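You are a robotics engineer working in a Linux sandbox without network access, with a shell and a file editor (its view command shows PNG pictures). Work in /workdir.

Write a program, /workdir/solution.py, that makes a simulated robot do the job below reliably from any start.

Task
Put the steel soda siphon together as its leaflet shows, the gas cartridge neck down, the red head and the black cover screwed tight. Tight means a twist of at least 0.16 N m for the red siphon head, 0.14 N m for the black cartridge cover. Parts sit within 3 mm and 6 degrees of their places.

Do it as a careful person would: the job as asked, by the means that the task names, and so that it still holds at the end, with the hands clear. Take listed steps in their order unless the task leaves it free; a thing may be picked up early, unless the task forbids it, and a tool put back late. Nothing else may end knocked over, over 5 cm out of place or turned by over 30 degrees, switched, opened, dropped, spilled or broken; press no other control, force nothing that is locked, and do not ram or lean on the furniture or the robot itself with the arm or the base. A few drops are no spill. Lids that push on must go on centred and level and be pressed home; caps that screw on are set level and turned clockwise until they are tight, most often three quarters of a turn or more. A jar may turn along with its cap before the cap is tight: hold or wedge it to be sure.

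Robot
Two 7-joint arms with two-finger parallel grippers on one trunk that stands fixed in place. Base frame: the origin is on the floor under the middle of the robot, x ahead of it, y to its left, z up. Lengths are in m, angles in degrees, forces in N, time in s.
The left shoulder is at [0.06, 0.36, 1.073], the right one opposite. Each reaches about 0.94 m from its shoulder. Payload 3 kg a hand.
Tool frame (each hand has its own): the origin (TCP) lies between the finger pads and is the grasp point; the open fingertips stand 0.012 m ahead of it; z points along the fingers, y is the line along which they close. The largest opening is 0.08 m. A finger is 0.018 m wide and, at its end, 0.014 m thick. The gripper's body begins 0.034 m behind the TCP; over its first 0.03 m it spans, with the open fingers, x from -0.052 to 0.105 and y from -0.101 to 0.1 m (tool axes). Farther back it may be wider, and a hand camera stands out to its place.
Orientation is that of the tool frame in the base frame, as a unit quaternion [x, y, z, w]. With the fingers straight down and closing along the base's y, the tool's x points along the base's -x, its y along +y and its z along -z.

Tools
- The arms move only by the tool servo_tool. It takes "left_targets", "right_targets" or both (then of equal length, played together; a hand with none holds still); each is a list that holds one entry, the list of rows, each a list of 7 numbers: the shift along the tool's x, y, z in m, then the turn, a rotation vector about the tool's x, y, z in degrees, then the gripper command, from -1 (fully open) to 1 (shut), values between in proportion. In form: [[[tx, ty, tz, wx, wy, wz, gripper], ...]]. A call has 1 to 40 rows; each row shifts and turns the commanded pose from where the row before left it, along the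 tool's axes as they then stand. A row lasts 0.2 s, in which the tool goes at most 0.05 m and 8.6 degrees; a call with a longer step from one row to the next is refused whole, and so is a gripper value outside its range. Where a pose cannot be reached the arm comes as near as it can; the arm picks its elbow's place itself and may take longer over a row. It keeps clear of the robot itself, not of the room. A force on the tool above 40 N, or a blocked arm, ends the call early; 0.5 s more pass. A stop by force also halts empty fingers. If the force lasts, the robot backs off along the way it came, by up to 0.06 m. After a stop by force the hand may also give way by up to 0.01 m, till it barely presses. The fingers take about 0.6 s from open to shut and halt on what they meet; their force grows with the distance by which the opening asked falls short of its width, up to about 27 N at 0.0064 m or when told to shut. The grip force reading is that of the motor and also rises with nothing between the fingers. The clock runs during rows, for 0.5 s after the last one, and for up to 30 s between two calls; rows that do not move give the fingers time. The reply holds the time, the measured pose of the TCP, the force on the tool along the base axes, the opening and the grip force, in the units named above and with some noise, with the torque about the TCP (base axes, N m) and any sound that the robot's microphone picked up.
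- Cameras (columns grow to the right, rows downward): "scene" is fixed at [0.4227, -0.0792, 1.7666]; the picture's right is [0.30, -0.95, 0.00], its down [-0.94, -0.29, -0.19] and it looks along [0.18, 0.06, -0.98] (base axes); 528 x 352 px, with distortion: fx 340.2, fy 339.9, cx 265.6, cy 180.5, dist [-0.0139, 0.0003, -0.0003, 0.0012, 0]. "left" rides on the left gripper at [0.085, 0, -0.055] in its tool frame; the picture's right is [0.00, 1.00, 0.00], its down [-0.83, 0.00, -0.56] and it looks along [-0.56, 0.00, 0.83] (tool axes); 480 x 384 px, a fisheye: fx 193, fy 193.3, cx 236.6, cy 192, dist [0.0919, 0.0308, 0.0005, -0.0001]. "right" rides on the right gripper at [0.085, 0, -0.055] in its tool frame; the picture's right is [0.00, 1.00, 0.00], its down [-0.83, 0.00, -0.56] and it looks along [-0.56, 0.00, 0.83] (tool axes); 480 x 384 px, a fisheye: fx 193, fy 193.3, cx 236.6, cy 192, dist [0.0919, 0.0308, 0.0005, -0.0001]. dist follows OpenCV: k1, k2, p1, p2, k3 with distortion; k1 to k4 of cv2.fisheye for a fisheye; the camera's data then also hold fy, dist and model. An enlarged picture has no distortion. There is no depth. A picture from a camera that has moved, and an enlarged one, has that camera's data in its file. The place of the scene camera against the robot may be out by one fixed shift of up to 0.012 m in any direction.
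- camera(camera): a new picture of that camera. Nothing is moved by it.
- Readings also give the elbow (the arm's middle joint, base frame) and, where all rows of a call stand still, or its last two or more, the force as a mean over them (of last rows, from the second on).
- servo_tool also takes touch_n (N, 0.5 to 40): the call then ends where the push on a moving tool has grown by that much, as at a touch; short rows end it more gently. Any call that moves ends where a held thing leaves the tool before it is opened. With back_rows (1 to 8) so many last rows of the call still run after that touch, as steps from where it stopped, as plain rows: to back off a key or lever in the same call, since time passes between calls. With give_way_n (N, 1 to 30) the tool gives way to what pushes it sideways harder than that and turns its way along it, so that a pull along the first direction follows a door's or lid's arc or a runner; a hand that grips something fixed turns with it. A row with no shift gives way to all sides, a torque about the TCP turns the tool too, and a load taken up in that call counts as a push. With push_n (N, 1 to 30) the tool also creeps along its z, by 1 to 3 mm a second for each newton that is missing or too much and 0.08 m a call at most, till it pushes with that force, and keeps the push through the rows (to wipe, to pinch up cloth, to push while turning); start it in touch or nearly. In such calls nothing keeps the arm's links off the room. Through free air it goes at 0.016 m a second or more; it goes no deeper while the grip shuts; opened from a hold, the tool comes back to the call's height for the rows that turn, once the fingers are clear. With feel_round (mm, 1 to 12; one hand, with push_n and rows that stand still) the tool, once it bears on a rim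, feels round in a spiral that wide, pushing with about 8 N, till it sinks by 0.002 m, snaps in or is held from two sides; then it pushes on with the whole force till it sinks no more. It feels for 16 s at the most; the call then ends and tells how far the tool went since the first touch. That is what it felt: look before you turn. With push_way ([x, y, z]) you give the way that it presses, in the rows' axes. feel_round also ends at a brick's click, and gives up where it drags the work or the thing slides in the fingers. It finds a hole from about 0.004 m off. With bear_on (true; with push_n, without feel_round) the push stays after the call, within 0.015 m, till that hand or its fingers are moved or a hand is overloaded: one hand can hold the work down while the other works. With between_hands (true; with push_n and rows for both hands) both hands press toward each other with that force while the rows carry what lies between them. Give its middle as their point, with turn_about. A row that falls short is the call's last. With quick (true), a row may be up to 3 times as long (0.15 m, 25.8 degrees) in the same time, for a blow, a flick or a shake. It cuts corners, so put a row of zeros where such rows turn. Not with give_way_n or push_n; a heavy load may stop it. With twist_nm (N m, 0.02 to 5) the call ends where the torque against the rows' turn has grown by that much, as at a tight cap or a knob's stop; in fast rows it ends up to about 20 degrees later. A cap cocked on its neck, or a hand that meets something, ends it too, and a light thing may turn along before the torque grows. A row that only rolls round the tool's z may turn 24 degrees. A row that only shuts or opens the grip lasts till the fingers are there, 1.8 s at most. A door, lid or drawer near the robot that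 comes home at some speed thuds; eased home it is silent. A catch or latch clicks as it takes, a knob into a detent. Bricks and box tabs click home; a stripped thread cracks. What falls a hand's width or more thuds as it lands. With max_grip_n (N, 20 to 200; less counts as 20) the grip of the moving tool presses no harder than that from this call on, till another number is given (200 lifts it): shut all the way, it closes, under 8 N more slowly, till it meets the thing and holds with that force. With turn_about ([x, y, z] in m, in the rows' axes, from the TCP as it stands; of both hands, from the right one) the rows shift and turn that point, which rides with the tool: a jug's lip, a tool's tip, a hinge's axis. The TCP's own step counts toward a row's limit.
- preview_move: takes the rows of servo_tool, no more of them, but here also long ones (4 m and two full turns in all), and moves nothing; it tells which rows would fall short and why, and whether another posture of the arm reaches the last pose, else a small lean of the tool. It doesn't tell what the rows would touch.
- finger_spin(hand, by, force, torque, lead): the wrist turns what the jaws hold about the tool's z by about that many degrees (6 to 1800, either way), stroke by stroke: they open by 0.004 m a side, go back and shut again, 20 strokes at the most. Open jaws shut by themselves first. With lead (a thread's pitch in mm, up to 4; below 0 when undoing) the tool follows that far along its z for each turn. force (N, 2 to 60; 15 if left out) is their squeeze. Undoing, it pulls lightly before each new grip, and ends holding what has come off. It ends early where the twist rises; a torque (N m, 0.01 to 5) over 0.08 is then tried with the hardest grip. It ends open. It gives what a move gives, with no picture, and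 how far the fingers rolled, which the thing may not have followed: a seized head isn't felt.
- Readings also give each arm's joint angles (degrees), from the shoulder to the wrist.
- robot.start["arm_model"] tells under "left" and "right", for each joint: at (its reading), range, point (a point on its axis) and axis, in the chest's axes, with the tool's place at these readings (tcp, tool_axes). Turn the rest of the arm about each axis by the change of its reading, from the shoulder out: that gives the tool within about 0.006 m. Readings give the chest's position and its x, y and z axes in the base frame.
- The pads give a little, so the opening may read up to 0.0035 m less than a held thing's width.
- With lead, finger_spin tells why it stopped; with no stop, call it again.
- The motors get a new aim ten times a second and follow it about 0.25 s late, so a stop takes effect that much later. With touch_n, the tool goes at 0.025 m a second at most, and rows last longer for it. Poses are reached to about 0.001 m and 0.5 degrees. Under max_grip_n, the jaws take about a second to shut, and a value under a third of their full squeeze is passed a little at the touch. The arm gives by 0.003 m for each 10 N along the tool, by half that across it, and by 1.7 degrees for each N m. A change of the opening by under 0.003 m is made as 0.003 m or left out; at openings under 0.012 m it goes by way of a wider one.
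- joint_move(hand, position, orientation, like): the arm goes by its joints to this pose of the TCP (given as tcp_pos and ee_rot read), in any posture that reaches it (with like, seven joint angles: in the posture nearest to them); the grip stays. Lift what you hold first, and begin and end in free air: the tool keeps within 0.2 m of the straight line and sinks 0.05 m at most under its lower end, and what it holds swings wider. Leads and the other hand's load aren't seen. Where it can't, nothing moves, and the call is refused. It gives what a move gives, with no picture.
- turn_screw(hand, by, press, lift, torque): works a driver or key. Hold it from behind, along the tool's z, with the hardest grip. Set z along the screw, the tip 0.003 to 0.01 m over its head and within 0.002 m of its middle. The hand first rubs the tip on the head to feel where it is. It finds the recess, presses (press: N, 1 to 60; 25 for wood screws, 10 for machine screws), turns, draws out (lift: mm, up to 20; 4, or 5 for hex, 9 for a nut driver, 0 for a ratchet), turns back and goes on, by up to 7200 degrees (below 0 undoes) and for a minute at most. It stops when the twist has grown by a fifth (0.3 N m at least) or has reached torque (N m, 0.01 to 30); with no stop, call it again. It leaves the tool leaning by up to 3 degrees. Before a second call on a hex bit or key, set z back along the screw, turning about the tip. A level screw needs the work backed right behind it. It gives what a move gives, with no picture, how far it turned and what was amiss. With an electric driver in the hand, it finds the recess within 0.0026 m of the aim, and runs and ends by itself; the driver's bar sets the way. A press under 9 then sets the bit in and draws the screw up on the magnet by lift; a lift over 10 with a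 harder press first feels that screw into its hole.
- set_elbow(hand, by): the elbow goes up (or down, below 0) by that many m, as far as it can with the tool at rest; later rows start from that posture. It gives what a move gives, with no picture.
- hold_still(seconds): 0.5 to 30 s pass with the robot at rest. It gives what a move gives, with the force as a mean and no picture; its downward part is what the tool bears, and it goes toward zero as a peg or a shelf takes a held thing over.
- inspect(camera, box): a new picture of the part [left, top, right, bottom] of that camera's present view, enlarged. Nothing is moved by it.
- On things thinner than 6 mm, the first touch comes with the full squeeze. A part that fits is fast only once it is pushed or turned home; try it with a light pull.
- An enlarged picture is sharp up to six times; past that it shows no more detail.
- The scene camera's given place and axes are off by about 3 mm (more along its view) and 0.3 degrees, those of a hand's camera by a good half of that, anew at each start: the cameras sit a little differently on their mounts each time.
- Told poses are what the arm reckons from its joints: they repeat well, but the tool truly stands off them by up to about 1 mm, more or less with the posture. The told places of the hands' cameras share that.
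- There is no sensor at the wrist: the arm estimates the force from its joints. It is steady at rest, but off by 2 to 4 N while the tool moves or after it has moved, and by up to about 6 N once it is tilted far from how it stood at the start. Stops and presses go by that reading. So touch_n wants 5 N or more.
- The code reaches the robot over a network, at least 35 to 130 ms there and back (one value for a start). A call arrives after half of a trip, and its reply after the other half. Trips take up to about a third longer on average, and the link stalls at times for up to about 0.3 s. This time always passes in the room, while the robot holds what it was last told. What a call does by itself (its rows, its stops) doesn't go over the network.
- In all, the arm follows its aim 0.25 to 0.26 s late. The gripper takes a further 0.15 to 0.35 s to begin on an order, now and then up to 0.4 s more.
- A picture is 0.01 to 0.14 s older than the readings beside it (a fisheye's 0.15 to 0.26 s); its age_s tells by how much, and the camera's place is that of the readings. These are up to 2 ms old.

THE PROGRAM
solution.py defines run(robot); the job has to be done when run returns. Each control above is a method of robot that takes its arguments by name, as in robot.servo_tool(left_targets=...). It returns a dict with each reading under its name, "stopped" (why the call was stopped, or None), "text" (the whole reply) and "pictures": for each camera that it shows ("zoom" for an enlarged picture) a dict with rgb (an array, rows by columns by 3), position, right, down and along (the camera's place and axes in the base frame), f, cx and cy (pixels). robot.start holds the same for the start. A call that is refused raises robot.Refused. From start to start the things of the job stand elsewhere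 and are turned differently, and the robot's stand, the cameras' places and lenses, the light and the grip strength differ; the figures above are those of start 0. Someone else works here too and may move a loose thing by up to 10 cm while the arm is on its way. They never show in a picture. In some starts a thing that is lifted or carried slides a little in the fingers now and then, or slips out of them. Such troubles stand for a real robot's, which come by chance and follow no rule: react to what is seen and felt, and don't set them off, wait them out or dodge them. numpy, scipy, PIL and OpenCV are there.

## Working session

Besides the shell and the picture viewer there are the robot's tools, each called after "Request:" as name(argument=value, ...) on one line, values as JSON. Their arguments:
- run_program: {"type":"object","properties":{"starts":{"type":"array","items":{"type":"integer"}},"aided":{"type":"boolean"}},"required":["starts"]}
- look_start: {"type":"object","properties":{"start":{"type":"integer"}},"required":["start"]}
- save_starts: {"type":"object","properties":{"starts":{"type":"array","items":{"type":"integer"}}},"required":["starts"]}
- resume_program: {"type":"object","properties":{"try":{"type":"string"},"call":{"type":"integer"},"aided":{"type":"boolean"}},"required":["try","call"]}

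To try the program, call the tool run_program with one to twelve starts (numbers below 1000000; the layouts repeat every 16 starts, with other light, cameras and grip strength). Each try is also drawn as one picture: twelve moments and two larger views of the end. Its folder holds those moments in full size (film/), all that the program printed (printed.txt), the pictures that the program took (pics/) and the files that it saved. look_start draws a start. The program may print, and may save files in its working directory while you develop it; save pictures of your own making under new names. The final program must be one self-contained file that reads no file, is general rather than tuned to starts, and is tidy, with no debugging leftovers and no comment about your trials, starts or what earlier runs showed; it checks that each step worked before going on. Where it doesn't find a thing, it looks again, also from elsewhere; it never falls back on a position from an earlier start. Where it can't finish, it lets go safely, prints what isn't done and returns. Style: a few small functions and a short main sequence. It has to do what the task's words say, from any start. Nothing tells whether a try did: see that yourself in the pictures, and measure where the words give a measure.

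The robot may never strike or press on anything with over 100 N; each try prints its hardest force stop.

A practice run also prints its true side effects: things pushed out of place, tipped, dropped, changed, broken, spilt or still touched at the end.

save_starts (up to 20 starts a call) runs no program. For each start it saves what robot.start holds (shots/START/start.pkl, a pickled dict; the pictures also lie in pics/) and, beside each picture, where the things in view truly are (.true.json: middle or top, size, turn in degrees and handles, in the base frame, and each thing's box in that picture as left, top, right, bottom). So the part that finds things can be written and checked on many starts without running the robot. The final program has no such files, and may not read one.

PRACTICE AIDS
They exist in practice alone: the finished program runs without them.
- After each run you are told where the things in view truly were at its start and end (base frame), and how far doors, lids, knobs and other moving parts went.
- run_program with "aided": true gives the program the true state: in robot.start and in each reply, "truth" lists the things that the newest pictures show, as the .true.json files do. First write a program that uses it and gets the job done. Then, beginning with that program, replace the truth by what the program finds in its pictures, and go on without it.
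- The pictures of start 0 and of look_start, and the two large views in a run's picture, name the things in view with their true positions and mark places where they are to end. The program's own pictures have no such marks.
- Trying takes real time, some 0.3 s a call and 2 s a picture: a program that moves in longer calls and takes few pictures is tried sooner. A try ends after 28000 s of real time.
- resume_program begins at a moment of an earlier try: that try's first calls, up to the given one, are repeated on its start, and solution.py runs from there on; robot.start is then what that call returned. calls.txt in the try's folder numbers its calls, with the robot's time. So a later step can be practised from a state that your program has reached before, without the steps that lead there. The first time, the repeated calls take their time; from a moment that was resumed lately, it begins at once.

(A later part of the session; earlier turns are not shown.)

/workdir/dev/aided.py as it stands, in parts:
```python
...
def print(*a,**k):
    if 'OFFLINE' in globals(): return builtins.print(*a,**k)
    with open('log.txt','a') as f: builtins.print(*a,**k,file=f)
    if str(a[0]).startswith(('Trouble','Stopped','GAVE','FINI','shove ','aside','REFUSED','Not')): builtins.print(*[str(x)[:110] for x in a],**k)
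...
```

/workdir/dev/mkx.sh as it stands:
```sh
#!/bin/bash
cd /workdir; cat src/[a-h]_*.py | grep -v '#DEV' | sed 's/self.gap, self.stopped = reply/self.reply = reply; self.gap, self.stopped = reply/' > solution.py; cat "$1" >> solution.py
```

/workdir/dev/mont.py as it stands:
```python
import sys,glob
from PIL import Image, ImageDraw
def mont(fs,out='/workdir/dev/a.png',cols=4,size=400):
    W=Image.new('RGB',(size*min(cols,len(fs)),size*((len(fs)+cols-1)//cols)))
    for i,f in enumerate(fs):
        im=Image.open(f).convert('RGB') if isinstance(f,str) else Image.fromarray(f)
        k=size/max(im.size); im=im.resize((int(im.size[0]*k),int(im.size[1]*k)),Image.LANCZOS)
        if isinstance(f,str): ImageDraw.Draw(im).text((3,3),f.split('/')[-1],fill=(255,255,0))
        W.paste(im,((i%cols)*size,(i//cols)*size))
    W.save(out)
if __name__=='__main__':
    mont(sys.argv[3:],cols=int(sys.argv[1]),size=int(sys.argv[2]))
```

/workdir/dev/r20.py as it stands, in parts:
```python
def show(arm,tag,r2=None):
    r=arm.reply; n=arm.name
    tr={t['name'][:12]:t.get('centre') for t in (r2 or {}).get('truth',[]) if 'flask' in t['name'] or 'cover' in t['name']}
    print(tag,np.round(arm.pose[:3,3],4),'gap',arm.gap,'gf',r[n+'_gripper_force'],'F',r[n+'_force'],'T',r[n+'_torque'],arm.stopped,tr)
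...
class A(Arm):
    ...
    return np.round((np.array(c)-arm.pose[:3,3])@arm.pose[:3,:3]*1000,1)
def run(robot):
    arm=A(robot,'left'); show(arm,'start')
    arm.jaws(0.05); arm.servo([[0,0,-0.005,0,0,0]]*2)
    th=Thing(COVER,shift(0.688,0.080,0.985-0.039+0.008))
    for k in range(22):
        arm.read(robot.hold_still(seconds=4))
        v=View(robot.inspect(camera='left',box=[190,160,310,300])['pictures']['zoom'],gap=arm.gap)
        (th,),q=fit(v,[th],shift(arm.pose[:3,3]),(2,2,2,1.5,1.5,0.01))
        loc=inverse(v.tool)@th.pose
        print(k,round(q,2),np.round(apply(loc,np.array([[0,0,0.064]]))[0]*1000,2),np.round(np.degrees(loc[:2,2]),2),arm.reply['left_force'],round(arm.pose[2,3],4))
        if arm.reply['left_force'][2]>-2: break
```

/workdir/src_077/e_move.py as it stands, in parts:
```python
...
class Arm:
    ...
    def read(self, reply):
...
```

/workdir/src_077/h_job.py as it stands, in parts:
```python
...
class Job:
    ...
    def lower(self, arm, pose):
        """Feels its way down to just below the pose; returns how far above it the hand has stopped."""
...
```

Request:
run_program(starts=[133,134,135,136,137,138])

```text
start 133: the program ran to its end; ended at 1187 s after 736 calls; force stops 0; side effects: none; picture: runs/077_start133/film.png
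truly, at the start (base frame, m): steel siphon flask middle [0.745, 0.031, 0.822], turned -160.0 degrees; white level sleeve middle [0.777, 0.173, 0.864], turned -77.0 degrees; blue riser tube middle [0.831, 0.186, 0.824], turned -77.0 degrees; siphon gasket middle [0.771, -0.084, 0.744], turned 113.0 degrees; brass gas valve middle [0.723, -0.128, 0.756], turned -162.0 degrees; gas cartridge middle [0.81, -0.149, 0.773], turned -111.0 degrees; red siphon head middle [0.664, 0.147, 0.76], turned 174.0 degrees; black cartridge cover middle [0.839, 0.017, 0.756], turned -95.0 degrees; empanada middle [0.647, 0.375, 0.759], turned -86.0 degrees; empanada middle [0.73, 0.375, 0.759], turned -93.0 degrees; baking tray middle [0.725, 0.375, 0.745], turned -90.0 degrees; tube holder middle [0.804, 0.179, 0.81], turned -77.0 degrees; empanada middle [0.813, 0.375, 0.759], turned -88.0 degrees; empanada box inner wall middle [0.725, 0.493, 0.741], turned to 0.0 degrees (shut 90.0, open 0.0); empanada box wall top middle [0.725, 0.518, 0.741], turned to -0.0 degrees (shut 90.0, open 0.0); empanada box left front ear middle [0.596, 0.542, 0.741], turned to -0.0 degrees (shut 90.0, open 0.0)
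truly, at the end (base frame, m): steel siphon flask middle [0.708, 0.11, 0.822], turned -20.0 degrees; white level sleeve middle [0.708, 0.11, 0.889], turned 52.0 degrees; blue riser tube middle [0.708, 0.11, 0.858], turned 48.0 degrees; siphon gasket middle [0.708, 0.109, 0.92], turned -96.0 degrees; brass gas valve middle [0.708, 0.11, 0.951], turned 100.0 degrees; gas cartridge middle [0.707, 0.11, 0.98], turned 106.0 degrees; red siphon head middle [0.707, 0.113, 0.925], turned -67.0 degrees; black cartridge cover middle [0.708, 0.11, 0.984], turned -1.0 degrees; empanada box left front ear middle [0.596, 0.542, 0.741], turned to -0.0 degrees (shut 90.0, open 0.0); empanada middle [0.647, 0.375, 0.759], turned -86.0 degrees
truly, parts that move: empanada box inner wall turns from 90 (shut) to 0 (open) degrees: 0 at the start, 0 to 0 on the way, 0 at the end; empanada box wall top turns from 90 (shut) to 0 (open) degrees: -0 at the start, -0 to -0 on the way, -0 at the end; empanada box left front ear turns from 90 (shut) to 0 (open) degrees: -0 at the start, -0 to -0 on the way, -0 at the end; empanada box front wall turns from 90 (shut) to 0 (open) degrees: -0 at the start, -0 to -0 on the way, -0 at the end
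Trouble: stopped (left hand): the held thing left the tool; the commanded pose is now the measured one
Trouble: no way to take the red head

start 134: the program ran to its end; ended at 1273 s after 803 calls; force stops 0; side effects: none; picture: runs/077_start134/film.png
truly, at the start (base frame, m): steel siphon flask middle [0.58, 0.02, 0.822], turned -88.0 degrees; white level sleeve middle [0.715, 0.217, 0.864], turned -106.0 degrees; blue riser tube middle [0.769, 0.202, 0.824], turned -106.0 degrees; siphon gasket middle [0.724, 0.066, 0.744], turned -24.0 degrees; brass gas valve middle [0.709, -0.065, 0.756], turned -19.0 degrees; gas cartridge middle [0.663, 0.075, 0.773], turned 44.0 degrees; red siphon head middle [0.594, 0.141, 0.76], turned -82.0 degrees; black cartridge cover middle [0.601, 0.242, 0.756], turned 12.0 degrees; cartridge holder middle [0.655, -0.065, 0.753], turned -90.0 degrees; tube holder middle [0.742, 0.209, 0.81], turned -106.0 degrees; empanada middle [0.597, 0.375, 0.759], turned -86.0 degrees; empanada middle [0.68, 0.375, 0.759], turned -93.0 degrees; baking tray middle [0.675, 0.375, 0.745], turned -90.0 degrees; empanada middle [0.763, 0.375, 0.759], turned -88.0 degrees
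truly, at the end (base frame, m): steel siphon flask middle [0.738, 0.059, 0.822], turned -92.0 degrees; brass gas valve middle [0.738, 0.059, 0.951], turned -3.0 degrees; gas cartridge middle [0.738, 0.059, 0.98], turned 57.0 degrees; red siphon head middle [0.738, 0.056, 0.925], turned 92.0 degrees; black cartridge cover middle [0.738, 0.059, 0.984], turned -125.0 degrees; empanada middle [0.597, 0.375, 0.759], turned -86.0 degrees; empanada box left front ear middle [0.546, 0.542, 0.741], turned to -0.0 degrees (shut 90.0, open 0.0)
truly, parts that move: empanada box left front ear turns from 90 (shut) to 0 (open) degrees: -0 at the start, -0 to -0 on the way, -0 at the end; empanada box inner wall turns from 90 (shut) to 0 (open) degrees: 0 at the start, 0 to 0 on the way, 0 at the end; empanada box wall top turns from 90 (shut) to 0 (open) degrees: -0 at the start, -0 to -0 on the way, -0 at the end; empanada box front wall turns from 90 (shut) to 0 (open) degrees: -0 at the start, -0 to -0 on the way, -0 at the end
Trouble: the fingers did not close on the gasket
Trouble: the gasket is not where it was
Trouble: stopped in row 19 (left hand): the held thing left the tool; the commanded pose is now the measured one

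start 135: the program ran to its end; ended at 1216 s after 688 calls; force stops 0; side effects: none; picture: runs/077_start135/film.png
truly, at the start (base frame, m): steel siphon flask middle [0.688, -0.073, 0.822], turned 82.0 degrees; white level sleeve middle [0.637, 0.112, 0.864], turned -94.0 degrees; blue riser tube middle [0.692, 0.108, 0.824], turned -94.0 degrees; siphon gasket middle [0.608, -0.209, 0.744], turned 41.0 degrees; brass gas valve middle [0.832, -0.033, 0.756], turned -166.0 degrees; gas cartridge middle [0.734, -0.248, 0.773], turned -114.0 degrees; red siphon head middle [0.542, 0.059, 0.76], turned -83.0 degrees; black cartridge cover middle [0.823, -0.123, 0.756], turned 144.0 degrees; tube holder middle [0.664, 0.11, 0.81], turned -94.0 degrees; empanada middle [0.647, 0.275, 0.759], turned -86.0 degrees; empanada middle [0.73, 0.275, 0.759], turned -93.0 degrees; baking tray middle [0.725, 0.275, 0.745], turned -90.0 degrees; empanada box left front ear middle [0.596, 0.442, 0.741], turned to -0.0 degrees (shut 90.0, open 0.0); empanada middle [0.813, 0.275, 0.759], turned -88.0 degrees; empanada box inner wall middle [0.725, 0.393, 0.741], turned to 0.0 degrees (shut 90.0, open 0.0); empanada box wall top middle [0.725, 0.418, 0.741], turned to -0.0 degrees (shut 90.0, open 0.0)
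truly, at the end (base frame, m): steel siphon flask middle [0.667, 0.013, 0.822], turned 142.0 degrees; brass gas valve middle [0.667, 0.012, 0.951], turned -77.0 degrees; gas cartridge middle [0.667, 0.013, 0.98], turned -45.0 degrees; red siphon head middle [0.666, 0.01, 0.925], turned 79.0 degrees; black cartridge cover middle [0.667, 0.013, 0.984], turned -77.0 degrees; empanada box left front ear middle [0.596, 0.442, 0.741], turned to -0.0 degrees (shut 90.0, open 0.0); empanada box left side middle [0.596, 0.543, 0.741], turned to 0.0 degrees (shut 90.0, open 0.0)
truly, parts that move: empanada box left front ear turns from 90 (shut) to 0 (open) degrees: -0 at the start, -0 to -0 on the way, -0 at the end; empanada box inner wall turns from 90 (shut) to 0 (open) degrees: 0 at the start, 0 to 0 on the way, 0 at the end; empanada box wall top turns from 90 (shut) to 0 (open) degrees: -0 at the start, -0 to -0 on the way, -0 at the end; empanada box left side turns from 90 (shut) to 0 (open) degrees: 0 at the start, 0 to 0 on the way, 0 at the end; empanada box front wall turns from 90 (shut) to 0 (open) degrees: -0 at the start, -0 to -0 on the way, -0 at the end
Trouble: the black cover is not where it was

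start 136: the program ran to its end; ended at 1047 s after 580 calls; force stops 0; side effects: none; picture: runs/077_start136/film.png
truly, at the start (base frame, m): steel siphon flask middle [0.814, -0.147, 0.822], turned -171.0 degrees; white level sleeve middle [0.728, 0.085, 0.864], turned -125.0 degrees; blue riser tube middle [0.774, 0.054, 0.824], turned -125.0 degrees; siphon gasket middle [0.56, -0.157, 0.744], turned 108.0 degrees; brass gas valve middle [0.666, -0.045, 0.756], turned -84.0 degrees; gas cartridge middle [0.582, 0.065, 0.773], turned -132.0 degrees; red siphon head middle [0.602, -0.066, 0.76], turned -91.0 degrees; black cartridge cover middle [0.638, -0.226, 0.756], turned -92.0 degrees; tube holder middle [0.751, 0.069, 0.81], turned -125.0 degrees; empanada middle [0.647, 0.225, 0.759], turned -86.0 degrees; empanada middle [0.73, 0.225, 0.759], turned -93.0 degrees; baking tray middle [0.725, 0.225, 0.745], turned -90.0 degrees; empanada middle [0.813, 0.225, 0.759], turned -88.0 degrees; empanada box inner wall middle [0.725, 0.343, 0.741], turned to 0.0 degrees (shut 90.0, open 0.0); empanada box wall top middle [0.725, 0.368, 0.741], turned to -0.0 degrees (shut 90.0, open 0.0); cartridge holder middle [0.705, -0.215, 0.753], turned -90.0 degrees
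truly, at the end (base frame, m): steel siphon flask middle [0.768, -0.061, 0.822], turned 171.0 degrees; white level sleeve middle [0.768, -0.061, 0.889], turned -122.0 degrees; blue riser tube middle [0.768, -0.061, 0.858], turned -107.0 degrees; siphon gasket middle [0.768, -0.06, 0.92], turned 125.0 degrees; brass gas valve middle [0.767, -0.061, 0.951], turned 11.0 degrees; gas cartridge middle [0.767, -0.061, 0.98], turned -28.0 degrees; red siphon head middle [0.765, -0.061, 0.925], turned 0.0 degrees; black cartridge cover middle [0.768, -0.061, 0.984], turned -121.0 degrees; empanada box left front ear middle [0.596, 0.392, 0.741], turned to -0.0 degrees (shut 90.0, open 0.0); empanada box left side middle [0.596, 0.493, 0.741], turned to 0.0 degrees (shut 90.0, open 0.0)
truly, parts that move: empanada box inner wall turns from 90 (shut) to 0 (open) degrees: 0 at the start, 0 to 0 on the way, 0 at the end; empanada box wall top turns from 90 (shut) to 0 (open) degrees: -0 at the start, -0 to -0 on the way, -0 at the end; empanada box left front ear turns from 90 (shut) to 0 (open) degrees: -0 at the start, -0 to -0 on the way, -0 at the end; empanada box front wall turns from 90 (shut) to 0 (open) degrees: -0 at the start, -0 to -0 on the way, -0 at the end; empanada box left side turns from 90 (shut) to 0 (open) degrees: 0 at the start, 0 to 0 on the way, 0 at the end

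start 137: the program ran to its end; ended at 1877 s after 1409 calls; force stops 0; side effects: ss cartridge on the floor; picture: runs/077_start137/film.png
truly, at the start (base frame, m): steel siphon flask middle [0.758, -0.04, 0.822], turned 73.0 degrees; white level sleeve middle [0.778, 0.074, 0.864], turned -85.0 degrees; blue riser tube middle [0.834, 0.079, 0.824], turned -85.0 degrees; siphon gasket middle [0.765, -0.241, 0.744], turned 148.0 degrees; brass gas valve middle [0.644, -0.178, 0.756], turned 51.0 degrees; gas cartridge middle [0.84, -0.196, 0.773], turned -147.0 degrees; red siphon head middle [0.662, 0.024, 0.772], turned -91.0 degrees; black cartridge cover middle [0.776, -0.136, 0.756], turned 14.0 degrees; empanada middle [0.647, 0.275, 0.759], turned -86.0 degrees; empanada middle [0.73, 0.275, 0.759], turned -93.0 degrees; baking tray middle [0.725, 0.275, 0.745], turned -90.0 degrees; empanada box left front ear middle [0.596, 0.442, 0.741], turned to -0.0 degrees (shut 90.0, open 0.0); cartridge holder middle [0.705, -0.165, 0.753], turned -90.0 degrees; empanada box inner wall middle [0.725, 0.393, 0.741], turned to 0.0 degrees (shut 90.0, open 0.0); empanada box wall top middle [0.725, 0.418, 0.741], turned to -0.0 degrees (shut 90.0, open 0.0); empanada middle [0.813, 0.275, 0.759], turned -88.0 degrees
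truly, at the end (base frame, m): steel siphon flask middle [0.69, 0.149, 0.822], turned -28.0 degrees; brass gas valve middle [0.691, 0.149, 0.951], turned 105.0 degrees; red siphon head middle [0.693, 0.148, 0.925], turned 172.0 degrees; black cartridge cover middle [0.75, -0.037, 0.756], turned 106.0 degrees; empanada box left front ear middle [0.596, 0.442, 0.741], turned to -0.0 degrees (shut 90.0, open 0.0); empanada box left side middle [0.596, 0.543, 0.741], turned to 0.0 degrees (shut 90.0, open 0.0)
truly, parts that move: empanada box left front ear turns from 90 (shut) to 0 (open) degrees: -0 at the start, -0 to -0 on the way, -0 at the end; empanada box inner wall turns from 90 (shut) to 0 (open) degrees: 0 at the start, 0 to 0 on the way, 0 at the end; empanada box wall top turns from 90 (shut) to 0 (open) degrees: -0 at the start, -0 to -0 on the way, -0 at the end; empanada box left side turns from 90 (shut) to 0 (open) degrees: 0 at the start, 0 to 0 on the way, 0 at the end; empanada box front wall turns from 90 (shut) to 0 (open) degrees: -0 at the start, -0 to -0 on the way, -0 at the end
Trouble: stopped in row 6 (right hand): the held thing left the tool; the commanded pose is now the measured one
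Trouble: the fingers did not close on the gas cartridge
Trouble: the fingers did not close on the gas cartridge
Trouble: no way to take the gas cartridge
Trouble: no way to take the gas cartridge
Trouble: no way to take the gas cartridge
Trouble: no way to take the gas cartridge
Trouble: no way to take the gas cartridge
Trouble: no way to take the gas cartridge
Trouble: no way to take the gas cartridge
Trouble: no way to take the gas cartridge
Trouble: no way to take the gas cartridge
Trouble: no way to take the gas cartridge
Trouble: no way to take the gas cartridge
Trouble: no way to take the gas cartridge
Stopped: no way to take the gas cartridge
Not done: the gas cartridge is not in its place
Not done: the black cover is not in its place
Not done: the tube holder is not back in its place

start 138: the program ran to its end; ended at 1021 s after 650 calls; force stops 0; side effects: none; picture: runs/077_start138/film.png
truly, at the start (base frame, m): steel siphon flask middle [0.668, 0.15, 0.822], turned -179.0 degrees; white level sleeve middle [0.792, 0.255, 0.864], turned -115.0 degrees; blue riser tube middle [0.843, 0.231, 0.824], turned -115.0 degrees; siphon gasket middle [0.627, 0.253, 0.744], turned 12.0 degrees; brass gas valve middle [0.772, 0.053, 0.756], turned 7.0 degrees; gas cartridge middle [0.827, 0.108, 0.773], turned 13.0 degrees; red siphon head middle [0.646, -0.093, 0.76], turned -121.0 degrees; black cartridge cover middle [0.649, 0.036, 0.756], turned 103.0 degrees; empanada middle [0.697, 0.425, 0.759], turned -86.0 degrees; tube holder middle [0.817, 0.243, 0.81], turned -115.0 degrees; cartridge holder middle [0.755, -0.015, 0.753], turned -90.0 degrees; empanada middle [0.78, 0.425, 0.759], turned -93.0 degrees; baking tray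 middle [0.775, 0.425, 0.745], turned -90.0 degrees
truly, at the end (base frame, m): steel siphon flask middle [0.75, 0.137, 0.822], turned 136.0 degrees; white level sleeve middle [0.751, 0.137, 0.889], turned 163.0 degrees; blue riser tube middle [0.751, 0.137, 0.858], turned 151.0 degrees; siphon gasket middle [0.751, 0.136, 0.92], turned -65.0 degrees; brass gas valve middle [0.75, 0.137, 0.951], turned 12.0 degrees; gas cartridge middle [0.75, 0.136, 0.98], turned 19.0 degrees; red siphon head middle [0.752, 0.135, 0.925], turned 138.0 degrees; black cartridge cover middle [0.75, 0.137, 0.984], turned -113.0 degrees
truly, parts that move: empanada box inner wall turns from 90 (shut) to 0 (open) degrees: 0 at the start, 0 to 0 on the way, 0 at the end; empanada box left front ear turns from 90 (shut) to 0 (open) degrees: -0 at the start, -0 to -0 on the way, -0 at the end; empanada box wall top turns from 90 (shut) to 0 (open) degrees: -0 at the start, -0 to -0 on the way, -0 at the end; empanada box front wall turns from 90 (shut) to 0 (open) degrees: -0 at the start, -0 to -0 on the way, -0 at the end
Trouble: stopped in row 4 (left hand): the held thing left the tool; the commanded pose is now the measured one
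```

View /workdir/runs/077_start137/film.png

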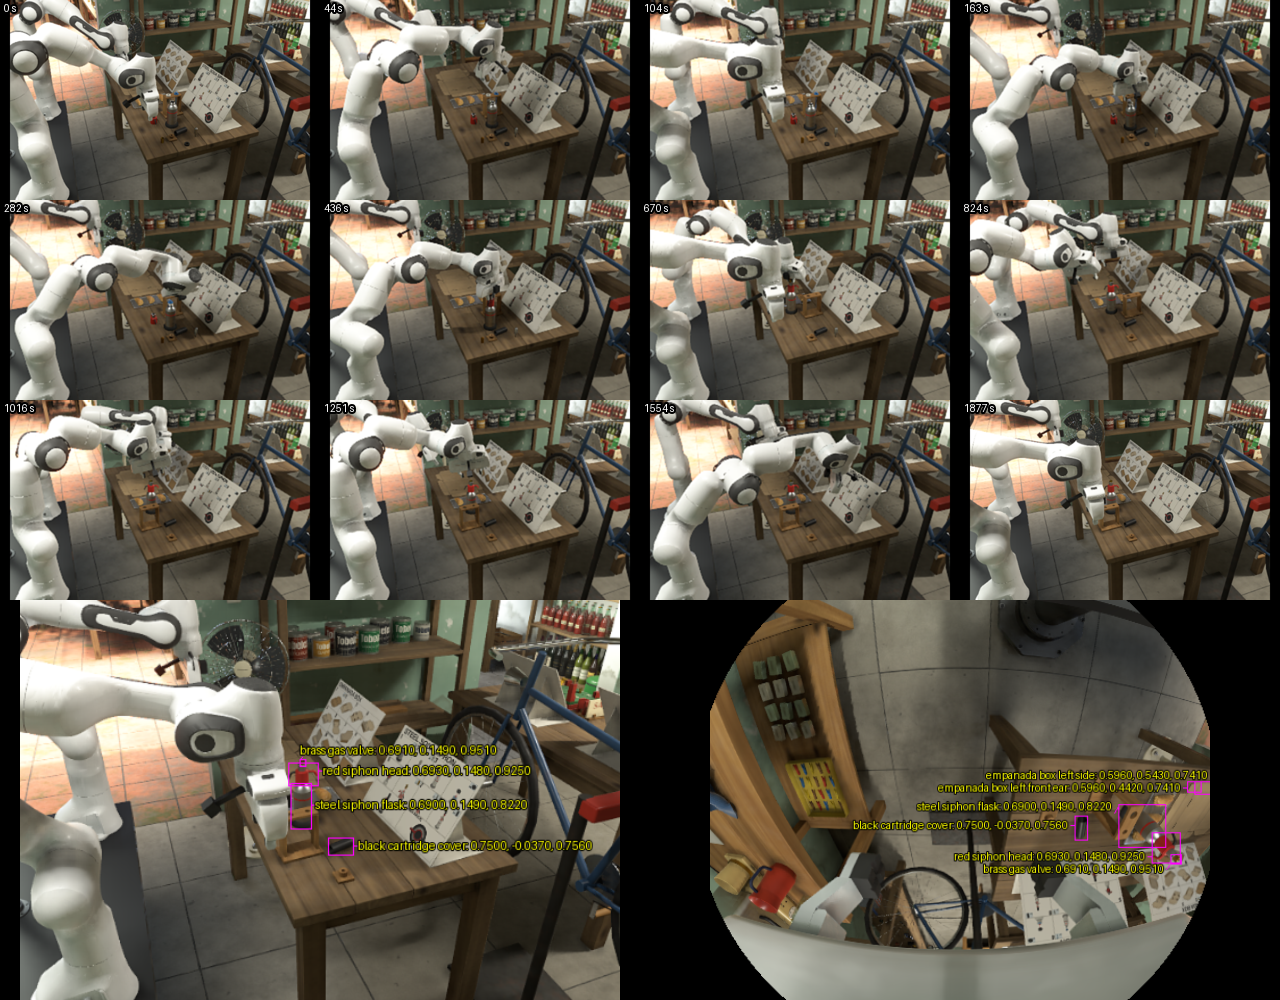

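```bash
cd /workdir; ls runs/077_start137/pics/*.png | xargs -n1 basename | tr '\n' ' ' | sed 's/.png//g' | cut -c1-2600; echo; cat src/f_survey.py
```

```text
000_left 000_right 000_scene 002_zoom 004_zoom 009_left 013_right 021_left 028_right 030_zoom 033_zoom 035_zoom 037_zoom 044_zoom 046_zoom 048_zoom 055_zoom 057_zoom 059_zoom 061_zoom 064_zoom 066_zoom 068_zoom 070_zoom 073_zoom 075_zoom 077_zoom 085_zoom 1001_right 1007_left 1009_zoom 1011_zoom 1013_zoom 1015_zoom 1017_zoom 1019_zoom 1021_zoom 1026_zoom 1028_zoom 102_zoom 1030_zoom 1032_zoom 1034_zoom 1036_zoom 1038_zoom 1040_zoom 1042_zoom 1044_zoom 1046_zoom 1048_zoom 1050_zoom 1057_right 1062_left 1067_right 1072_left 1076_zoom 1078_zoom 1080_zoom 1084_zoom 1086_zoom 1088_zoom 1090_zoom 1092_zoom 1096_zoom 1098_zoom 1100_zoom 1104_zoom 1106_zoom 1108_zoom 110_zoom 1110_zoom 1112_zoom 1114_zoom 1116_zoom 1118_zoom 1120_zoom 1127_right 1131_left 1136_right 1141_left 1143_zoom 1145_zoom 1147_zoom 1149_zoom 1151_zoom 1153_zoom 1155_zoom 1157_zoom 1159_zoom 1161_zoom 1163_zoom 1167_zoom 1169_zoom 1171_zoom 1175_zoom 1177_zoom 1179_zoom 1181_zoom 1183_zoom 1185_zoom 118_zoom 1193_right 1200_left 1205_right 1211_left 1215_zoom 1217_zoom 1219_zoom 1224_zoom 1226_zoom 1231_zoom 1233_zoom 1235_zoom 1237_zoom 1239_zoom 123_zoom 1241_zoom 1243_zoom 1245_zoom 1247_zoom 1249_zoom 1251_zoom 1253_zoom 1255_zoom 1257_zoom 1259_zoom 1268_right 1272_left 1278_right 1284_left 1286_zoom 1288_zoom 1290_zoom 1292_zoom 1294_zoom 1296_zoom 1298_zoom 1303_zoom 1308_zoom 1310_zoom 1312_zoom 1314_zoom 1316_zoom 1318_zoom 1323_zoom 1325_zoom 1327_zoom 1329_zoom 1334_zoom 1336_zoom 1345_right 1350_left 1355_right 1360_left 1364_zoom 1366_zoom 1368_zoom 1372_zoom 1374_zoom 1376_zoom 1378_zoom 137_zoom 1380_zoom 1384_zoom 1386_zoom 1388_zoom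 1390_zoom 1392_zoom 1396_zoom 1398_zoom 1400_zoom 1402_zoom 1404_zoom 1406_zoom 1408_zoom 1414_right 1419_left 1424_right 1429_left 1431_zoom 1433_zoom 1435_zoom 1437_zoom 1439_zoom 1441_zoom 1443_zoom 1445_zoom 1447_zoom 1449_zoom 1451_zoom 1455_zoom 1457_zoom 1459_zoom 1461_zoom 1463_zoom 1465_zoom 1467_zoom 1469_zoom 1471_zoom 157_zoom 164_zoom 173_zoom 177_zoom 193_zoom 210_zoom 217_zoom 221_zoom 225_zoom 235_zoom 252_zoom 258_zoom 266_zoom 270_zoom 281_zoom 293_zoom 305_zoom 317_zoom 329_zoom 341_zoom 352_zoom 364_zoom 376_zoom 387_zoom 398_zoom 414_zoom 429_zoom 435_zoom 443_zoom 447_zoom 457_zoom 475_zoom 489_right 496_left 501_right 506_left 508_zoom 510_zoom 512_zoom 514_zoom 516_zoom 518_zoom 520_zoom 522_zoom 524_zoom 526_zoom 528_zoom 530_zoom 532_zoom 534_zoom 536_zoom 538_zoom 541_zoom 543_zoom 545_zoom 547_zoom 553_zoom 555_zoom 564_left 568_right 574_left 579_right 581_zoom 585_zoom 589_zoom 591_zoom 593_zoom 597_zoom 599_zoom 6



# ---------------------------------------------------------------- finding things

CELL = 0.003
GRID = np.stack(np.meshgrid(np.arange(0.42, 1.12, CELL), np.arange(-0.45, 0.5, CELL), TABLE, indexing="ij"), -1)[:, :, 0]
TINTS = np.float32([[1 / 3, 1 / 3, 1 / 3], [0.895, -0.005, -0.89], [0.665, -1.115, 0.45]])
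COLOURS = {   # the limits of brightness, warmth and redness, against those of the table
    "wood": ((-9, -0.1, -0.1), (0.6, 0.1, 0.1)),
    "orange": ((-0.5, 0.1, -0.1), (0.7, 0.45, 0.15)),
    "brass": ((-9, 0.27, -9), (9, 9, -0.06)),
    "red": ((-9, -9, 0.17), (9, 9, 9)),
    "blue": ((-9, -9, -9), (9, -0.65, 9)),
    "black": ((-9, -0.65, -0.15), (-0.1, -0.13, 0.15)),
    "steel": ((-0.2, -0.65, -0.15), (9, -0.13, 0.15)),
    "white": ((0.5, -0.65, -0.15), (9, -0.13, 0.15))}


def cells(points):
    return (points - GRID[0, 0])[..., :2] / CELL


def lookup(field, points):
    return ndimage.map_coordinates(field, cells(points).reshape(-1, 2).T, order=1, mode="nearest").reshape(points.shape[:-1])


def patches(mask, cells):
    """The mask without what is narrower than that many cells."""
    return ndimage.binary_opening(mask, np.ones((cells, cells)))


class Survey:
    """What several wide pictures of the table show together."""

    def __init__(self, views, loads):
        self.views, self.tints, self.valid, self.counts = views, [], [], {}
        for view, load in zip(views, loads):
            tints = np.log(cv2.GaussianBlur(view.rgb, None, 0.6) + 8) @ TINTS.T
            self.tints.append(tints - np.median(sample(tints, view.project(GRID[55:145, 100:215])), (0, 1)))
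            rows, columns = np.indices(tints.shape[:2])
            self.valid.append(np.float32((rows < 238) & (np.hypot(rows - view.lens["cy"], columns - view.lens["cx"]) < 228)))
            view.blank(self.valid[-1], load)
        wood = ndimage.gaussian_filter(self.share("wood", 0), 2)
        self.table = np.outer(*(np.maximum.accumulate((wood > 0.5).mean(axis) > 0.2) for axis in (1, 0)))
        covered = ndimage.binary_fill_holes(self.table & (wood < 0.4))
        self.leaflets = patches(covered & (GRID[..., 0] > 0.85), 21)
        contours, _ = cv2.findContours(np.uint8(self.table), cv2.RETR_EXTERNAL, cv2.CHAIN_APPROX_NONE)
        rim = GRID[tuple(contours[0][:, 0, ::-1].T)]
        self.backed = [cv2.fillPoly(0 * valid, [np.int32(view.project(rim))], 1) for view, valid in zip(views, self.valid)]
        self.free = ndimage.binary_dilation(self.table, iterations=10) & ~self.leaflets & ~patches(covered, 35)

    def count(self, colour, height):
        """For each cell: how many pictures see this colour at that height over it, and how many see the place."""
        key = colour, round(height, 3)
        if key not in self.counts:
            masks = np.multiply(self.valid, self.backed) if colour == "steel" else self.valid   # the floor is grey, too
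            images = [np.dstack([(cv2.inRange(tints, *COLOURS[colour]) > 0) * mask, mask])
                      for tints, mask in zip(self.tints, masks)]
            layers = [sample(image, view.project(GRID + height * UP)) for view, image in zip(self.views, images)]
            self.counts[key] = np.moveaxis(sum(layers), 2, 0)
        return self.counts[key]

    def share(self, colour, height):
        coloured, seen = self.count(colour, height)
        return coloured / (seen + 0.5)

    def strike(self, things):
        """Leaves out of the pictures what is known already."""
        self.counts = {}
        for view, valid in zip(self.views, self.valid):
            view.blank(valid, things)

    def match(self, marks, stance):
        """For each cell: how well the colours fill their places there, and end where they should."""
        around = np.dstack([*np.mgrid[-35:36, -35:36] * CELL, np.zeros((71, 71))])
        score = 0
        for colour, mark in marks:
            height = (stance @ mark.pose)[2, 3]
            away = mark.distance(apply(inverse(stance), around + height * UP))
            inside, halo = away < 0.001, (away > 0.005) & (away < 0.014)
            score += cv2.filter2D(self.share(colour, height) ** 2, -1, inside / inside.sum() - 1.5 * halo / halo.sum())
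        return score / len(marks) * (1.5 if stance[2, 3] > 0.05 else 1)

    def candidates(self, part, marks):
        """The likeliest upright and lying poses of the part, best first."""
        found = []
        for fallen, stances in itertools.groupby(part.stances(), lying):
            stances = list(stances)
            scores = np.array([self.match(SIDEWAYS.get(part, marks) if fallen else marks, stance) for stance in stances])
            best = scores.max(0) * self.free
            for _ in range(4):
                cell = np.unravel_index(best.argmax(), best.shape)
                found.append((best[cell], shift(GRID[cell]) @ stances[scores[(..., *cell)].argmax()]))
                best[np.linalg.norm(GRID - GRID[cell], axis=2) < 0.03] = 0
        return [pose for score, pose in sorted(found, key=lambda candidate: -candidate[0]) if score > 0.05]


class Clutter:
    """All else that stands on the table: low things, and the leaflets that lean back behind them."""

    def __init__(self, survey):
        wood, seen = survey.count("wood", 0.003)
        self.low = patches(survey.table & (ndimage.gaussian_filter(wood - 0.45 * seen, 1) < -0.2), 4)
        self.table, self.inland = survey.table, ndimage.distance_transform_edt(survey.table, CELL)
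        self.heights = np.maximum(0.036 * self.low, np.minimum(2.2 * CELL * survey.leaflets.cumsum(0), 0.28))
        self.gaps = ndimage.distance_transform_edt(np.arange(0.002, 0.4, 2 * CELL) > self.heights[::2, ::2, None], 2 * CELL)

    def distance(self, points):
        at = np.moveaxis((points - GRID[0, 0]) / (2 * CELL), -1, 0)
        return ndimage.map_coordinates(self.gaps, at, order=1, mode="nearest")


def either_end(things):
    """The things as they are and, where that would look much the same, the other way round."""
    (part, pose), pivot = things[0], shift(middle(things[0]))
    flips = [turn(UP, 180)] * (part is not GASKET) if lying(pose) else [turn(X, 180)] * (part in (VALVE, COVER))
    return [[Thing(t.part, pivot @ flip @ inverse(pivot) @ t.pose) for t in things] for flip in [np.eye(4), *flips]]


def settle(views, things, doubt, others):
    """Fits resting things to the views; returns the first one's pose and the best view's support."""
    (part, pose), pivot = things[0], shift(middle(things[0]))
    doubts = (doubt, doubt, 1, 0.5, 0.5, 1.5 * doubt * lying(pose))
    end, fits = max(((end, [fit(view, end, pivot, doubts, others) for view in views]) for end in either_end(things)),
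                    key=lambda option: sum(support for seen, support in option[1]))
    seen, support = max(fits, key=lambda found: found[1])
    if part is GASKET and lying(pose):   # seen edge on, it looks like any two lines
        support = min(support for _, support in fits)
    moved = inverse(pivot) @ seen[0].pose @ inverse(end[0].pose) @ pivot
    return pivot @ frame(moved[:3, 3] * [1, 1, 0], UP, moved[:3, 0]) @ inverse(pivot) @ end[0].pose, support


def propped(views, thing, others):
    """Fits a part that lies on something low or leans on it; returns its pose and the worst view's support."""
    pivot, slant = shift(middle(thing)), np.degrees(0.012 / max(thing.part.length, 0.03))
    moves = [np.eye(4), shift(0.011 * UP)] + [shift(0.005 * UP) @ turn(heading(yaw), slant) for yaw in range(0, 360, 60)]
    starts = [Thing(thing.part, pivot @ move @ inverse(pivot) @ end.pose) for end, in either_end([thing]) for move in moves]
    doubts = (4, 4, 3, slant / 3, slant / 3, 6)
    seen, _ = max((fit(view, [start], pivot, doubts, others) for view in views for start in starts), key=lambda f: f[1])
    return seen[0].pose, min(fit(view, seen, pivot, (3, 3, 3, 2, 2, 2), others)[1] for view in views)
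```

```bash
cd /workdir && awk '$2>625 && $2<900' runs/077_start137/calls.txt | awk '{printf "%s:%s:%s ", $1,$2,substr($4,1,5)}'; echo; ls runs/077_start137/pics/[4-7]??_*.png | xargs -n1 basename | tr '\n' ' ' | sed 's/.png//g'; python3 dev/mont.py 4 330 runs/077_start137/pics/{475_zoom,489_right,496_left,501_right,506_left,530_zoom,534_zoom,538_zoom,545_zoom,547_zoom,553_zoom,555_zoom}.png
```

```text
375:628.7:joint 376:630.8:joint 377:633.0:joint 378:635.9:joint 379:636.9:servo 380:639.7:servo 381:640.8:hold_ 382:640.9:inspe 383:644.2:servo 384:645.4:servo 385:646.6:servo 386:653.7:servo 387:654.8:hold_ 388:654.9:inspe 389:656.3:joint 390:657.3:joint 391:658.2:joint 392:659.3:joint 393:660.2:joint 394:662.1:servo 395:663.1:hold_ 396:663.2:inspe 397:665.0:servo 398:666.0:servo 399:667.1:hold_ 400:667.1:inspe 401:668.4:servo 402:670.2:servo 403:671.8:servo 404:673.6:servo 405:674.9:joint 406:675.7:servo 407:676.6:servo 408:677.7:hold_ 409:677.8:inspe 410:679.4:servo 411:680.6:servo 412:682.4:servo 413:684.5:servo 414:686.7:servo 415:687.7:servo 416:688.9:servo 417:689.7:servo 418:690.9:servo 419:703.5:joint 420:705.5:joint 421:708.2:joint 422:710.0:joint 423:711.8:servo 424:714.4:servo 425:715.5:hold_ 426:715.5:inspe 427:719.0:servo 428:720.2:servo 429:721.4:servo 430:723.4:servo 431:724.5:hold_ 432:725.6:hold_ 433:726.8:servo 434:729.0:servo 435:730.9:servo 436:732.8:joint 437:734.8:joint 438:736.4:servo 439:737.5:hold_ 440:737.6:camer 441:740.1:joint 442:741.9:joint 443:743.6:joint 444:745.7:servo 445:746.8:hold_ 446:746.9:camer 447:749.1:joint 448:751.2:joint 449:752.0:servo 450:753.1:hold_ 451:753.1:camer 452:755.3:joint 453:757.3:joint 454:758.1:servo 455:759.2:hold_ 456:759.3:camer 457:760.9:hold_ 458:760.9:inspe 459:762.0:hold_ 460:762.1:inspe 461:764.5:hold_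 462:764.6:inspe 463:765.7:hold_ 464:765.8:inspe 465:767.5:hold_ 466:767.6:inspe 467:768.7:hold_ 468:768.8:inspe 469:770.0:hold_ 470:770.1:inspe 471:771.3:hold_ 472:771.4:inspe 473:772.6:hold_ 474:772.7:inspe 475:773.8:hold_ 476:773.9:inspe 477:775.3:hold_ 478:775.4:inspe 479:776.5:hold_ 480:776.6:inspe 481:777.8:hold_ 482:777.9:inspe 483:779.0:hold_ 484:779.1:inspe 485:780.3:hold_ 486:780.4:inspe 487:781.5:hold_ 488:781.6:inspe 489:783.0:hold_ 490:783.1:inspe 491:784.2:hold_ 492:784.3:inspe 493:785.7:hold_ 494:785.8:inspe 495:786.9:hold_ 496:787.1:inspe 497:794.9:joint 498:797.0:joint 499:798.2:servo 500:799.0:servo 501:800.0:hold_ 502:800.1:inspe 503:801.4:hold_ 504:801.5:inspe 505:803.8:servo 506:806.8:servo 507:808.1:servo 508:809.2:hold_ 509:810.3:hold_ 510:812.5:joint 511:813.9:servo 512:815.0:hold_ 513:815.1:camer 514:817.6:joint 515:819.1:servo 516:820.2:hold_ 517:820.3:camer 518:822.0:joint 519:823.6:joint 520:824.4:servo 521:825.5:hold_ 522:825.5:camer 523:827.1:joint 524:828.7:joint 525:829.5:servo 526:830.6:hold_ 527:830.7:camer 528:832.3:hold_ 529:832.4:inspe 530:834.0:joint 531:835.5:joint 532:836.6:hold_ 533:836.7:inspe 534:839.7:joint 535:841.3:joint 536:842.4:hold_ 537:842.5:inspe 538:843.6:hold_ 539:843.7:inspe 540:845.4:hold_ 541:845.4:inspe 542:847.0:joint 543:848.6:joint 544:849.7:hold_ 545:849.7:inspe 546:851.0:hold_ 547:851.1:inspe 548:852.2:hold_ 549:852.2:inspe 550:854.1:joint 551:855.7:joint 552:856.8:hold_ 553:856.9:inspe 554:858.0:hold_ 555:858.0:inspe 556:859.3:hold_ 557:859.4:inspe 558:860.4:hold_ 559:860.5:inspe 560:862.3:joint 561:863.9:joint 562:865.0:hold_ 563:865.1:inspe 564:866.2:hold_ 565:866.3:inspe 566:867.6:hold_ 567:867.7:inspe 568:868.8:hold_ 569:868.9:inspe 570:870.3:hold_ 571:870.4:inspe 572:871.5:hold_ 573:871.5:inspe 574:873.0:hold_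 575:873.0:inspe 576:874.6:joint 577:876.2:joint 578:877.3:hold_ 579:877.3:inspe 580:883.6:joint 581:885.1:joint 582:886.8:joint 583:888.2:servo 584:889.0:servo 585:890.1:hold_ 586:890.2:inspe 587:891.5:hold_ 588:891.6:inspe 589:893.8:servo 590:897.0:servo 591:898.2:servo 592:899.3:hold_ 
414_zoom 429_zoom 435_zoom 443_zoom 447_zoom 457_zoom 475_zoom 489_right 496_left 501_right 506_left 508_zoom 510_zoom 512_zoom 514_zoom 516_zoom 518_zoom 520_zoom 522_zoom 524_zoom 526_zoom 528_zoom 530_zoom 532_zoom 534_zoom 536_zoom 538_zoom 541_zoom 543_zoom 545_zoom 547_zoom 553_zoom 555_zoom 564_left 568_right 574_left 579_right 581_zoom 585_zoom 589_zoom 591_zoom 593_zoom 597_zoom 599_zoom 601_zoom 605_zoom 607_zoom 609_zoom 611_zoom 615_zoom 617_zoom 619_zoom 622_zoom 624_zoom 626_zoom 628_zoom 632_zoom 639_zoom 641_zoom 652_left 659_right 665_left 670_right 672_zoom 674_zoom 676_zoom 678_zoom 680_zoom 682_zoom 684_zoom 686_zoom 688_zoom 690_zoom 712_left 716_right 722_left 729_right 731_zoom 733_zoom 735_zoom 737_zoom 742_zoom 744_zoom 749_zoom 751_zoom 756_zoom 758_zoom 760_zoom 765_zoom 767_zoom 769_zoom 771_zoom 777_zoom 779_zoom 781_zoom 783_zoom 785_zoom 791_right 796_left 
```

View /workdir/dev/a.png

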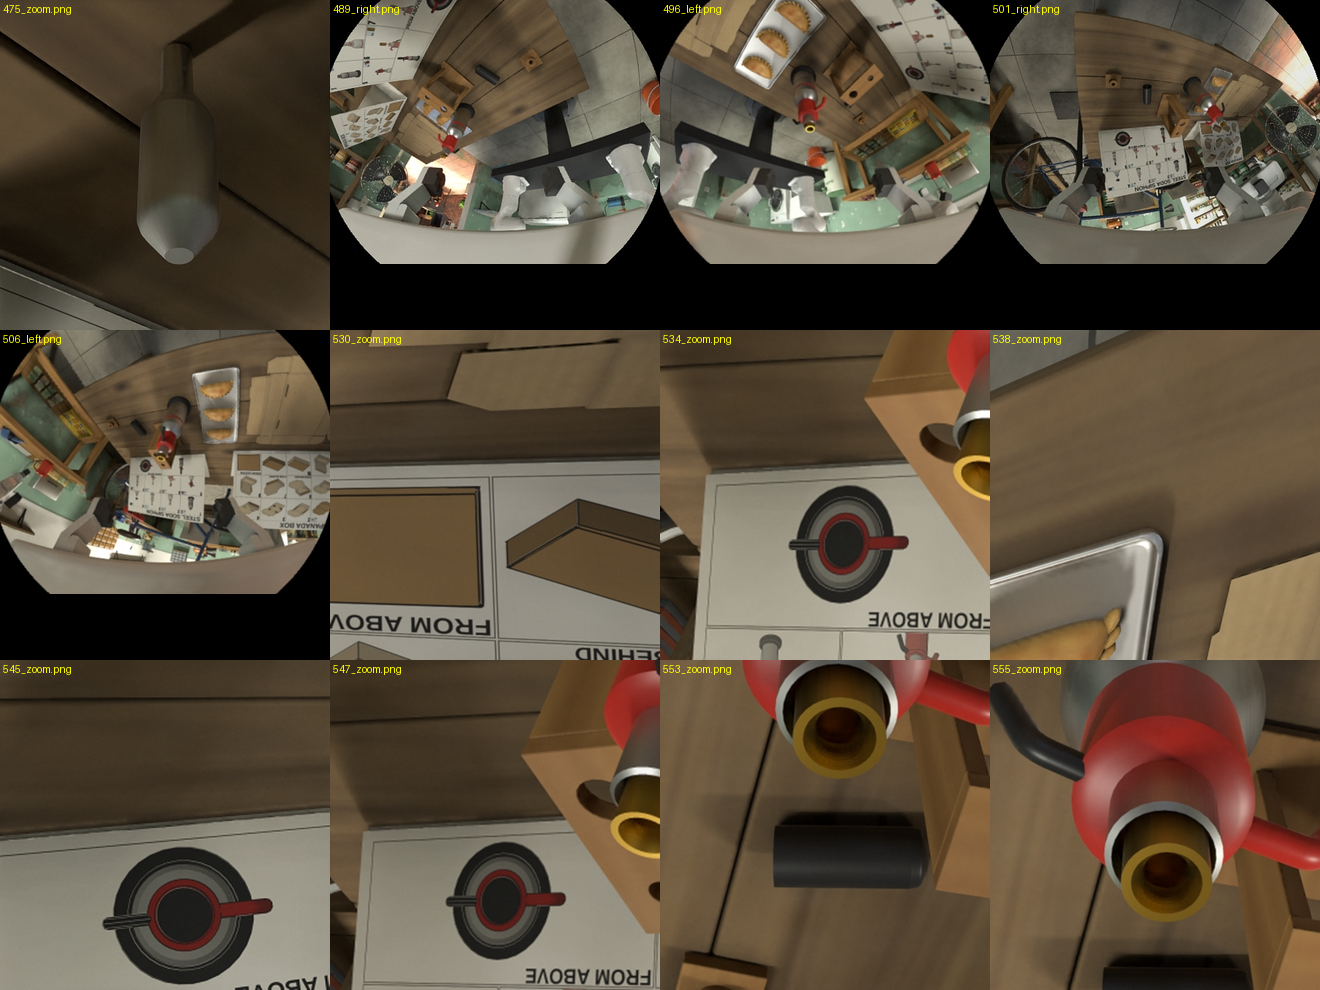

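```bash
cd /workdir && python3 - <<'E'
s=open('dev/r20.py').read()
s=s[:s.index('def run')]+'''def run(robot):
    arm=A(robot,'right'); show(arm,'start'); print(robot.start['text'][:600])
    for k in range(10):
        r=robot.camera(camera='right' if k%2==0 else 'scene')
        print(k,[(t['centre'],t['yaw'],t['tilt']) for t in r['truth'] if t['name']=='gas cartridge'])
        if k%2: r=robot.hold_still(seconds=0.5); print(r['time'],[l for l in r['text'].split('\\n') if 'sound' in l.lower() or 'heard' in l.lower()])
'''
open('dev/r21.py','w').write(s)
E
dev/mkx.sh dev/r21.py
```

```text
(no output)
```

Request:
resume_program(try="077_start137", call=430, aided=true)

```text
start 137: the program ran to its end; ended at 730 s after 15 calls; force stops 0; side effects: ss cartridge on the floor; picture: runs/078_start137/film.png
truly, at the start (base frame, m): steel siphon flask middle [0.758, -0.04, 0.822], turned 73.0 degrees; white level sleeve middle [0.778, 0.074, 0.864], turned -85.0 degrees; blue riser tube middle [0.834, 0.079, 0.824], turned -85.0 degrees; siphon gasket middle [0.765, -0.241, 0.744], turned 148.0 degrees; brass gas valve middle [0.644, -0.178, 0.756], turned 51.0 degrees; gas cartridge middle [0.84, -0.196, 0.773], turned -147.0 degrees; red siphon head middle [0.662, 0.024, 0.772], turned -91.0 degrees; black cartridge cover middle [0.776, -0.136, 0.756], turned 14.0 degrees; empanada middle [0.647, 0.275, 0.759], turned -86.0 degrees; empanada middle [0.73, 0.275, 0.759], turned -93.0 degrees; baking tray middle [0.725, 0.275, 0.745], turned -90.0 degrees; empanada box left front ear middle [0.596, 0.442, 0.741], turned to -0.0 degrees (shut 90.0, open 0.0); cartridge holder middle [0.705, -0.165, 0.753], turned -90.0 degrees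; empanada box inner wall middle [0.725, 0.393, 0.741], turned to 0.0 degrees (shut 90.0, open 0.0); empanada box wall top middle [0.725, 0.418, 0.741], turned to -0.0 degrees (shut 90.0, open 0.0); empanada middle [0.813, 0.275, 0.759], turned -88.0 degrees
truly, at the end (base frame, m): steel siphon flask middle [0.69, 0.149, 0.822], turned -28.0 degrees; blue riser tube middle [0.69, 0.149, 0.858], turned 161.0 degrees; siphon gasket middle [0.691, 0.148, 0.92], turned 49.0 degrees; brass gas valve middle [0.691, 0.149, 0.951], turned 105.0 degrees; gas cartridge middle [0.779, -0.118, 0.009], turned 163.0 degrees; red siphon head middle [0.693, 0.148, 0.925], turned 172.0 degrees; black cartridge cover middle [0.75, -0.037, 0.756], turned 106.0 degrees; cartridge holder middle [0.705, -0.165, 0.753], turned -90.0 degrees; tube holder middle [0.806, 0.076, 0.81], turned -85.0 degrees; soda siphon leaflet middle [1.041, 0.003, 0.873], turned -86.0 degrees; empanada box left front ear middle [0.596, 0.442, 0.741], turned to -0.0 degrees (shut 90.0, open 0.0); empanada box left side middle [0.596, 0.543, 0.741], turned to 0.0 degrees (shut 90.0, open 0.0)
truly, parts that move: empanada box left front ear turns from 90 (shut) to 0 (open) degrees: -0 at the start, -0 to -0 on the way, -0 at the end; empanada box inner wall turns from 90 (shut) to 0 (open) degrees: 0 at the start, 0 to 0 on the way, 0 at the end; empanada box wall top turns from 90 (shut) to 0 (open) degrees: -0 at the start, -0 to -0 on the way, -0 at the end; empanada box left side turns from 90 (shut) to 0 (open) degrees: 0 at the start, 0 to 0 on the way, 0 at the end; empanada box front wall turns from 90 (shut) to 0 (open) degrees: -0 at the start, -0 to -0 on the way, -0 at the end
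start [ 0.823  -0.1691  0.8614] gap 0.0 gf 21.1 F [-0.1, 0.3, -1.6] T [0.17, 0.1, 0.1] stopped in row 6 (right hand): the held thing left the tool; the commanded pose is now the measured one {}
time: 723.4
left_tcp_pos: [0.4203, 0.4402, 1.1404]
left_ee_rot: [0.002, 1.0, 0.001, 0.002]
left_force: [2.4, 0.7, 1.5]
left_torque: [0.01, 0.2, -0.12]
left_finger_gap: 0.0358
left_gripper_force: 0.0
left_joint angles: [-3.9, -34.8, -7.1, 141.4, -4.3, 73.0, -8.7]
left_elbow: [-0.0539, 0.3621, 1.3791]
right_tcp_pos: [0.823, -0.1691, 0.8614]
right_ee_rot: [-0.377, 0.917, 0.048, 0.121]
right_force: [-0.1, 0.3, -1.6]
right_torque: [0.17, 0.1, 0.1]
right_finger_gap: 0.0
right_gripper_force: 21.1
right_joint angles: [12.4, 51.2, 0.8, 75.4, 10.7, 41.1, -39.1]
right_elbow: [0.3509, -0.2948, 1.206]
righ
0 [([0.809, -0.199, 0.757], 175.0, 109)]
1 [([0.809, -0.215, 0.751], -101.0, 95)]
724.7 []
2 [([0.785, -0.303, 0.073], 168.0, 65)]
3 [([0.789, -0.229, 0.095], -160.0, 115)]
725.9 ['heard: thud']
4 [([0.779, -0.118, 0.009], 163.0, 90)]
5 [([0.779, -0.118, 0.009], 163.0, 90)]
727.2 []
6 [([0.779, -0.118, 0.009], 163.0, 90)]
7 [([0.779, -0.118, 0.009], 163.0, 90)]
728.4 []
8 [([0.779, -0.118, 0.009], 163.0, 90)]
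9 [([0.779, -0.118, 0.009], 163.0, 90)]
729.7 []
```

```bash
cd /workdir && python3 dev/mont.py 4 330 runs/077_start137/pics/{680_zoom,682_zoom,684_zoom,686_zoom,688_zoom,690_zoom,783_zoom,785_zoom}.png; ls runs/077_start137/pics | wc -l
```

```text
774
```

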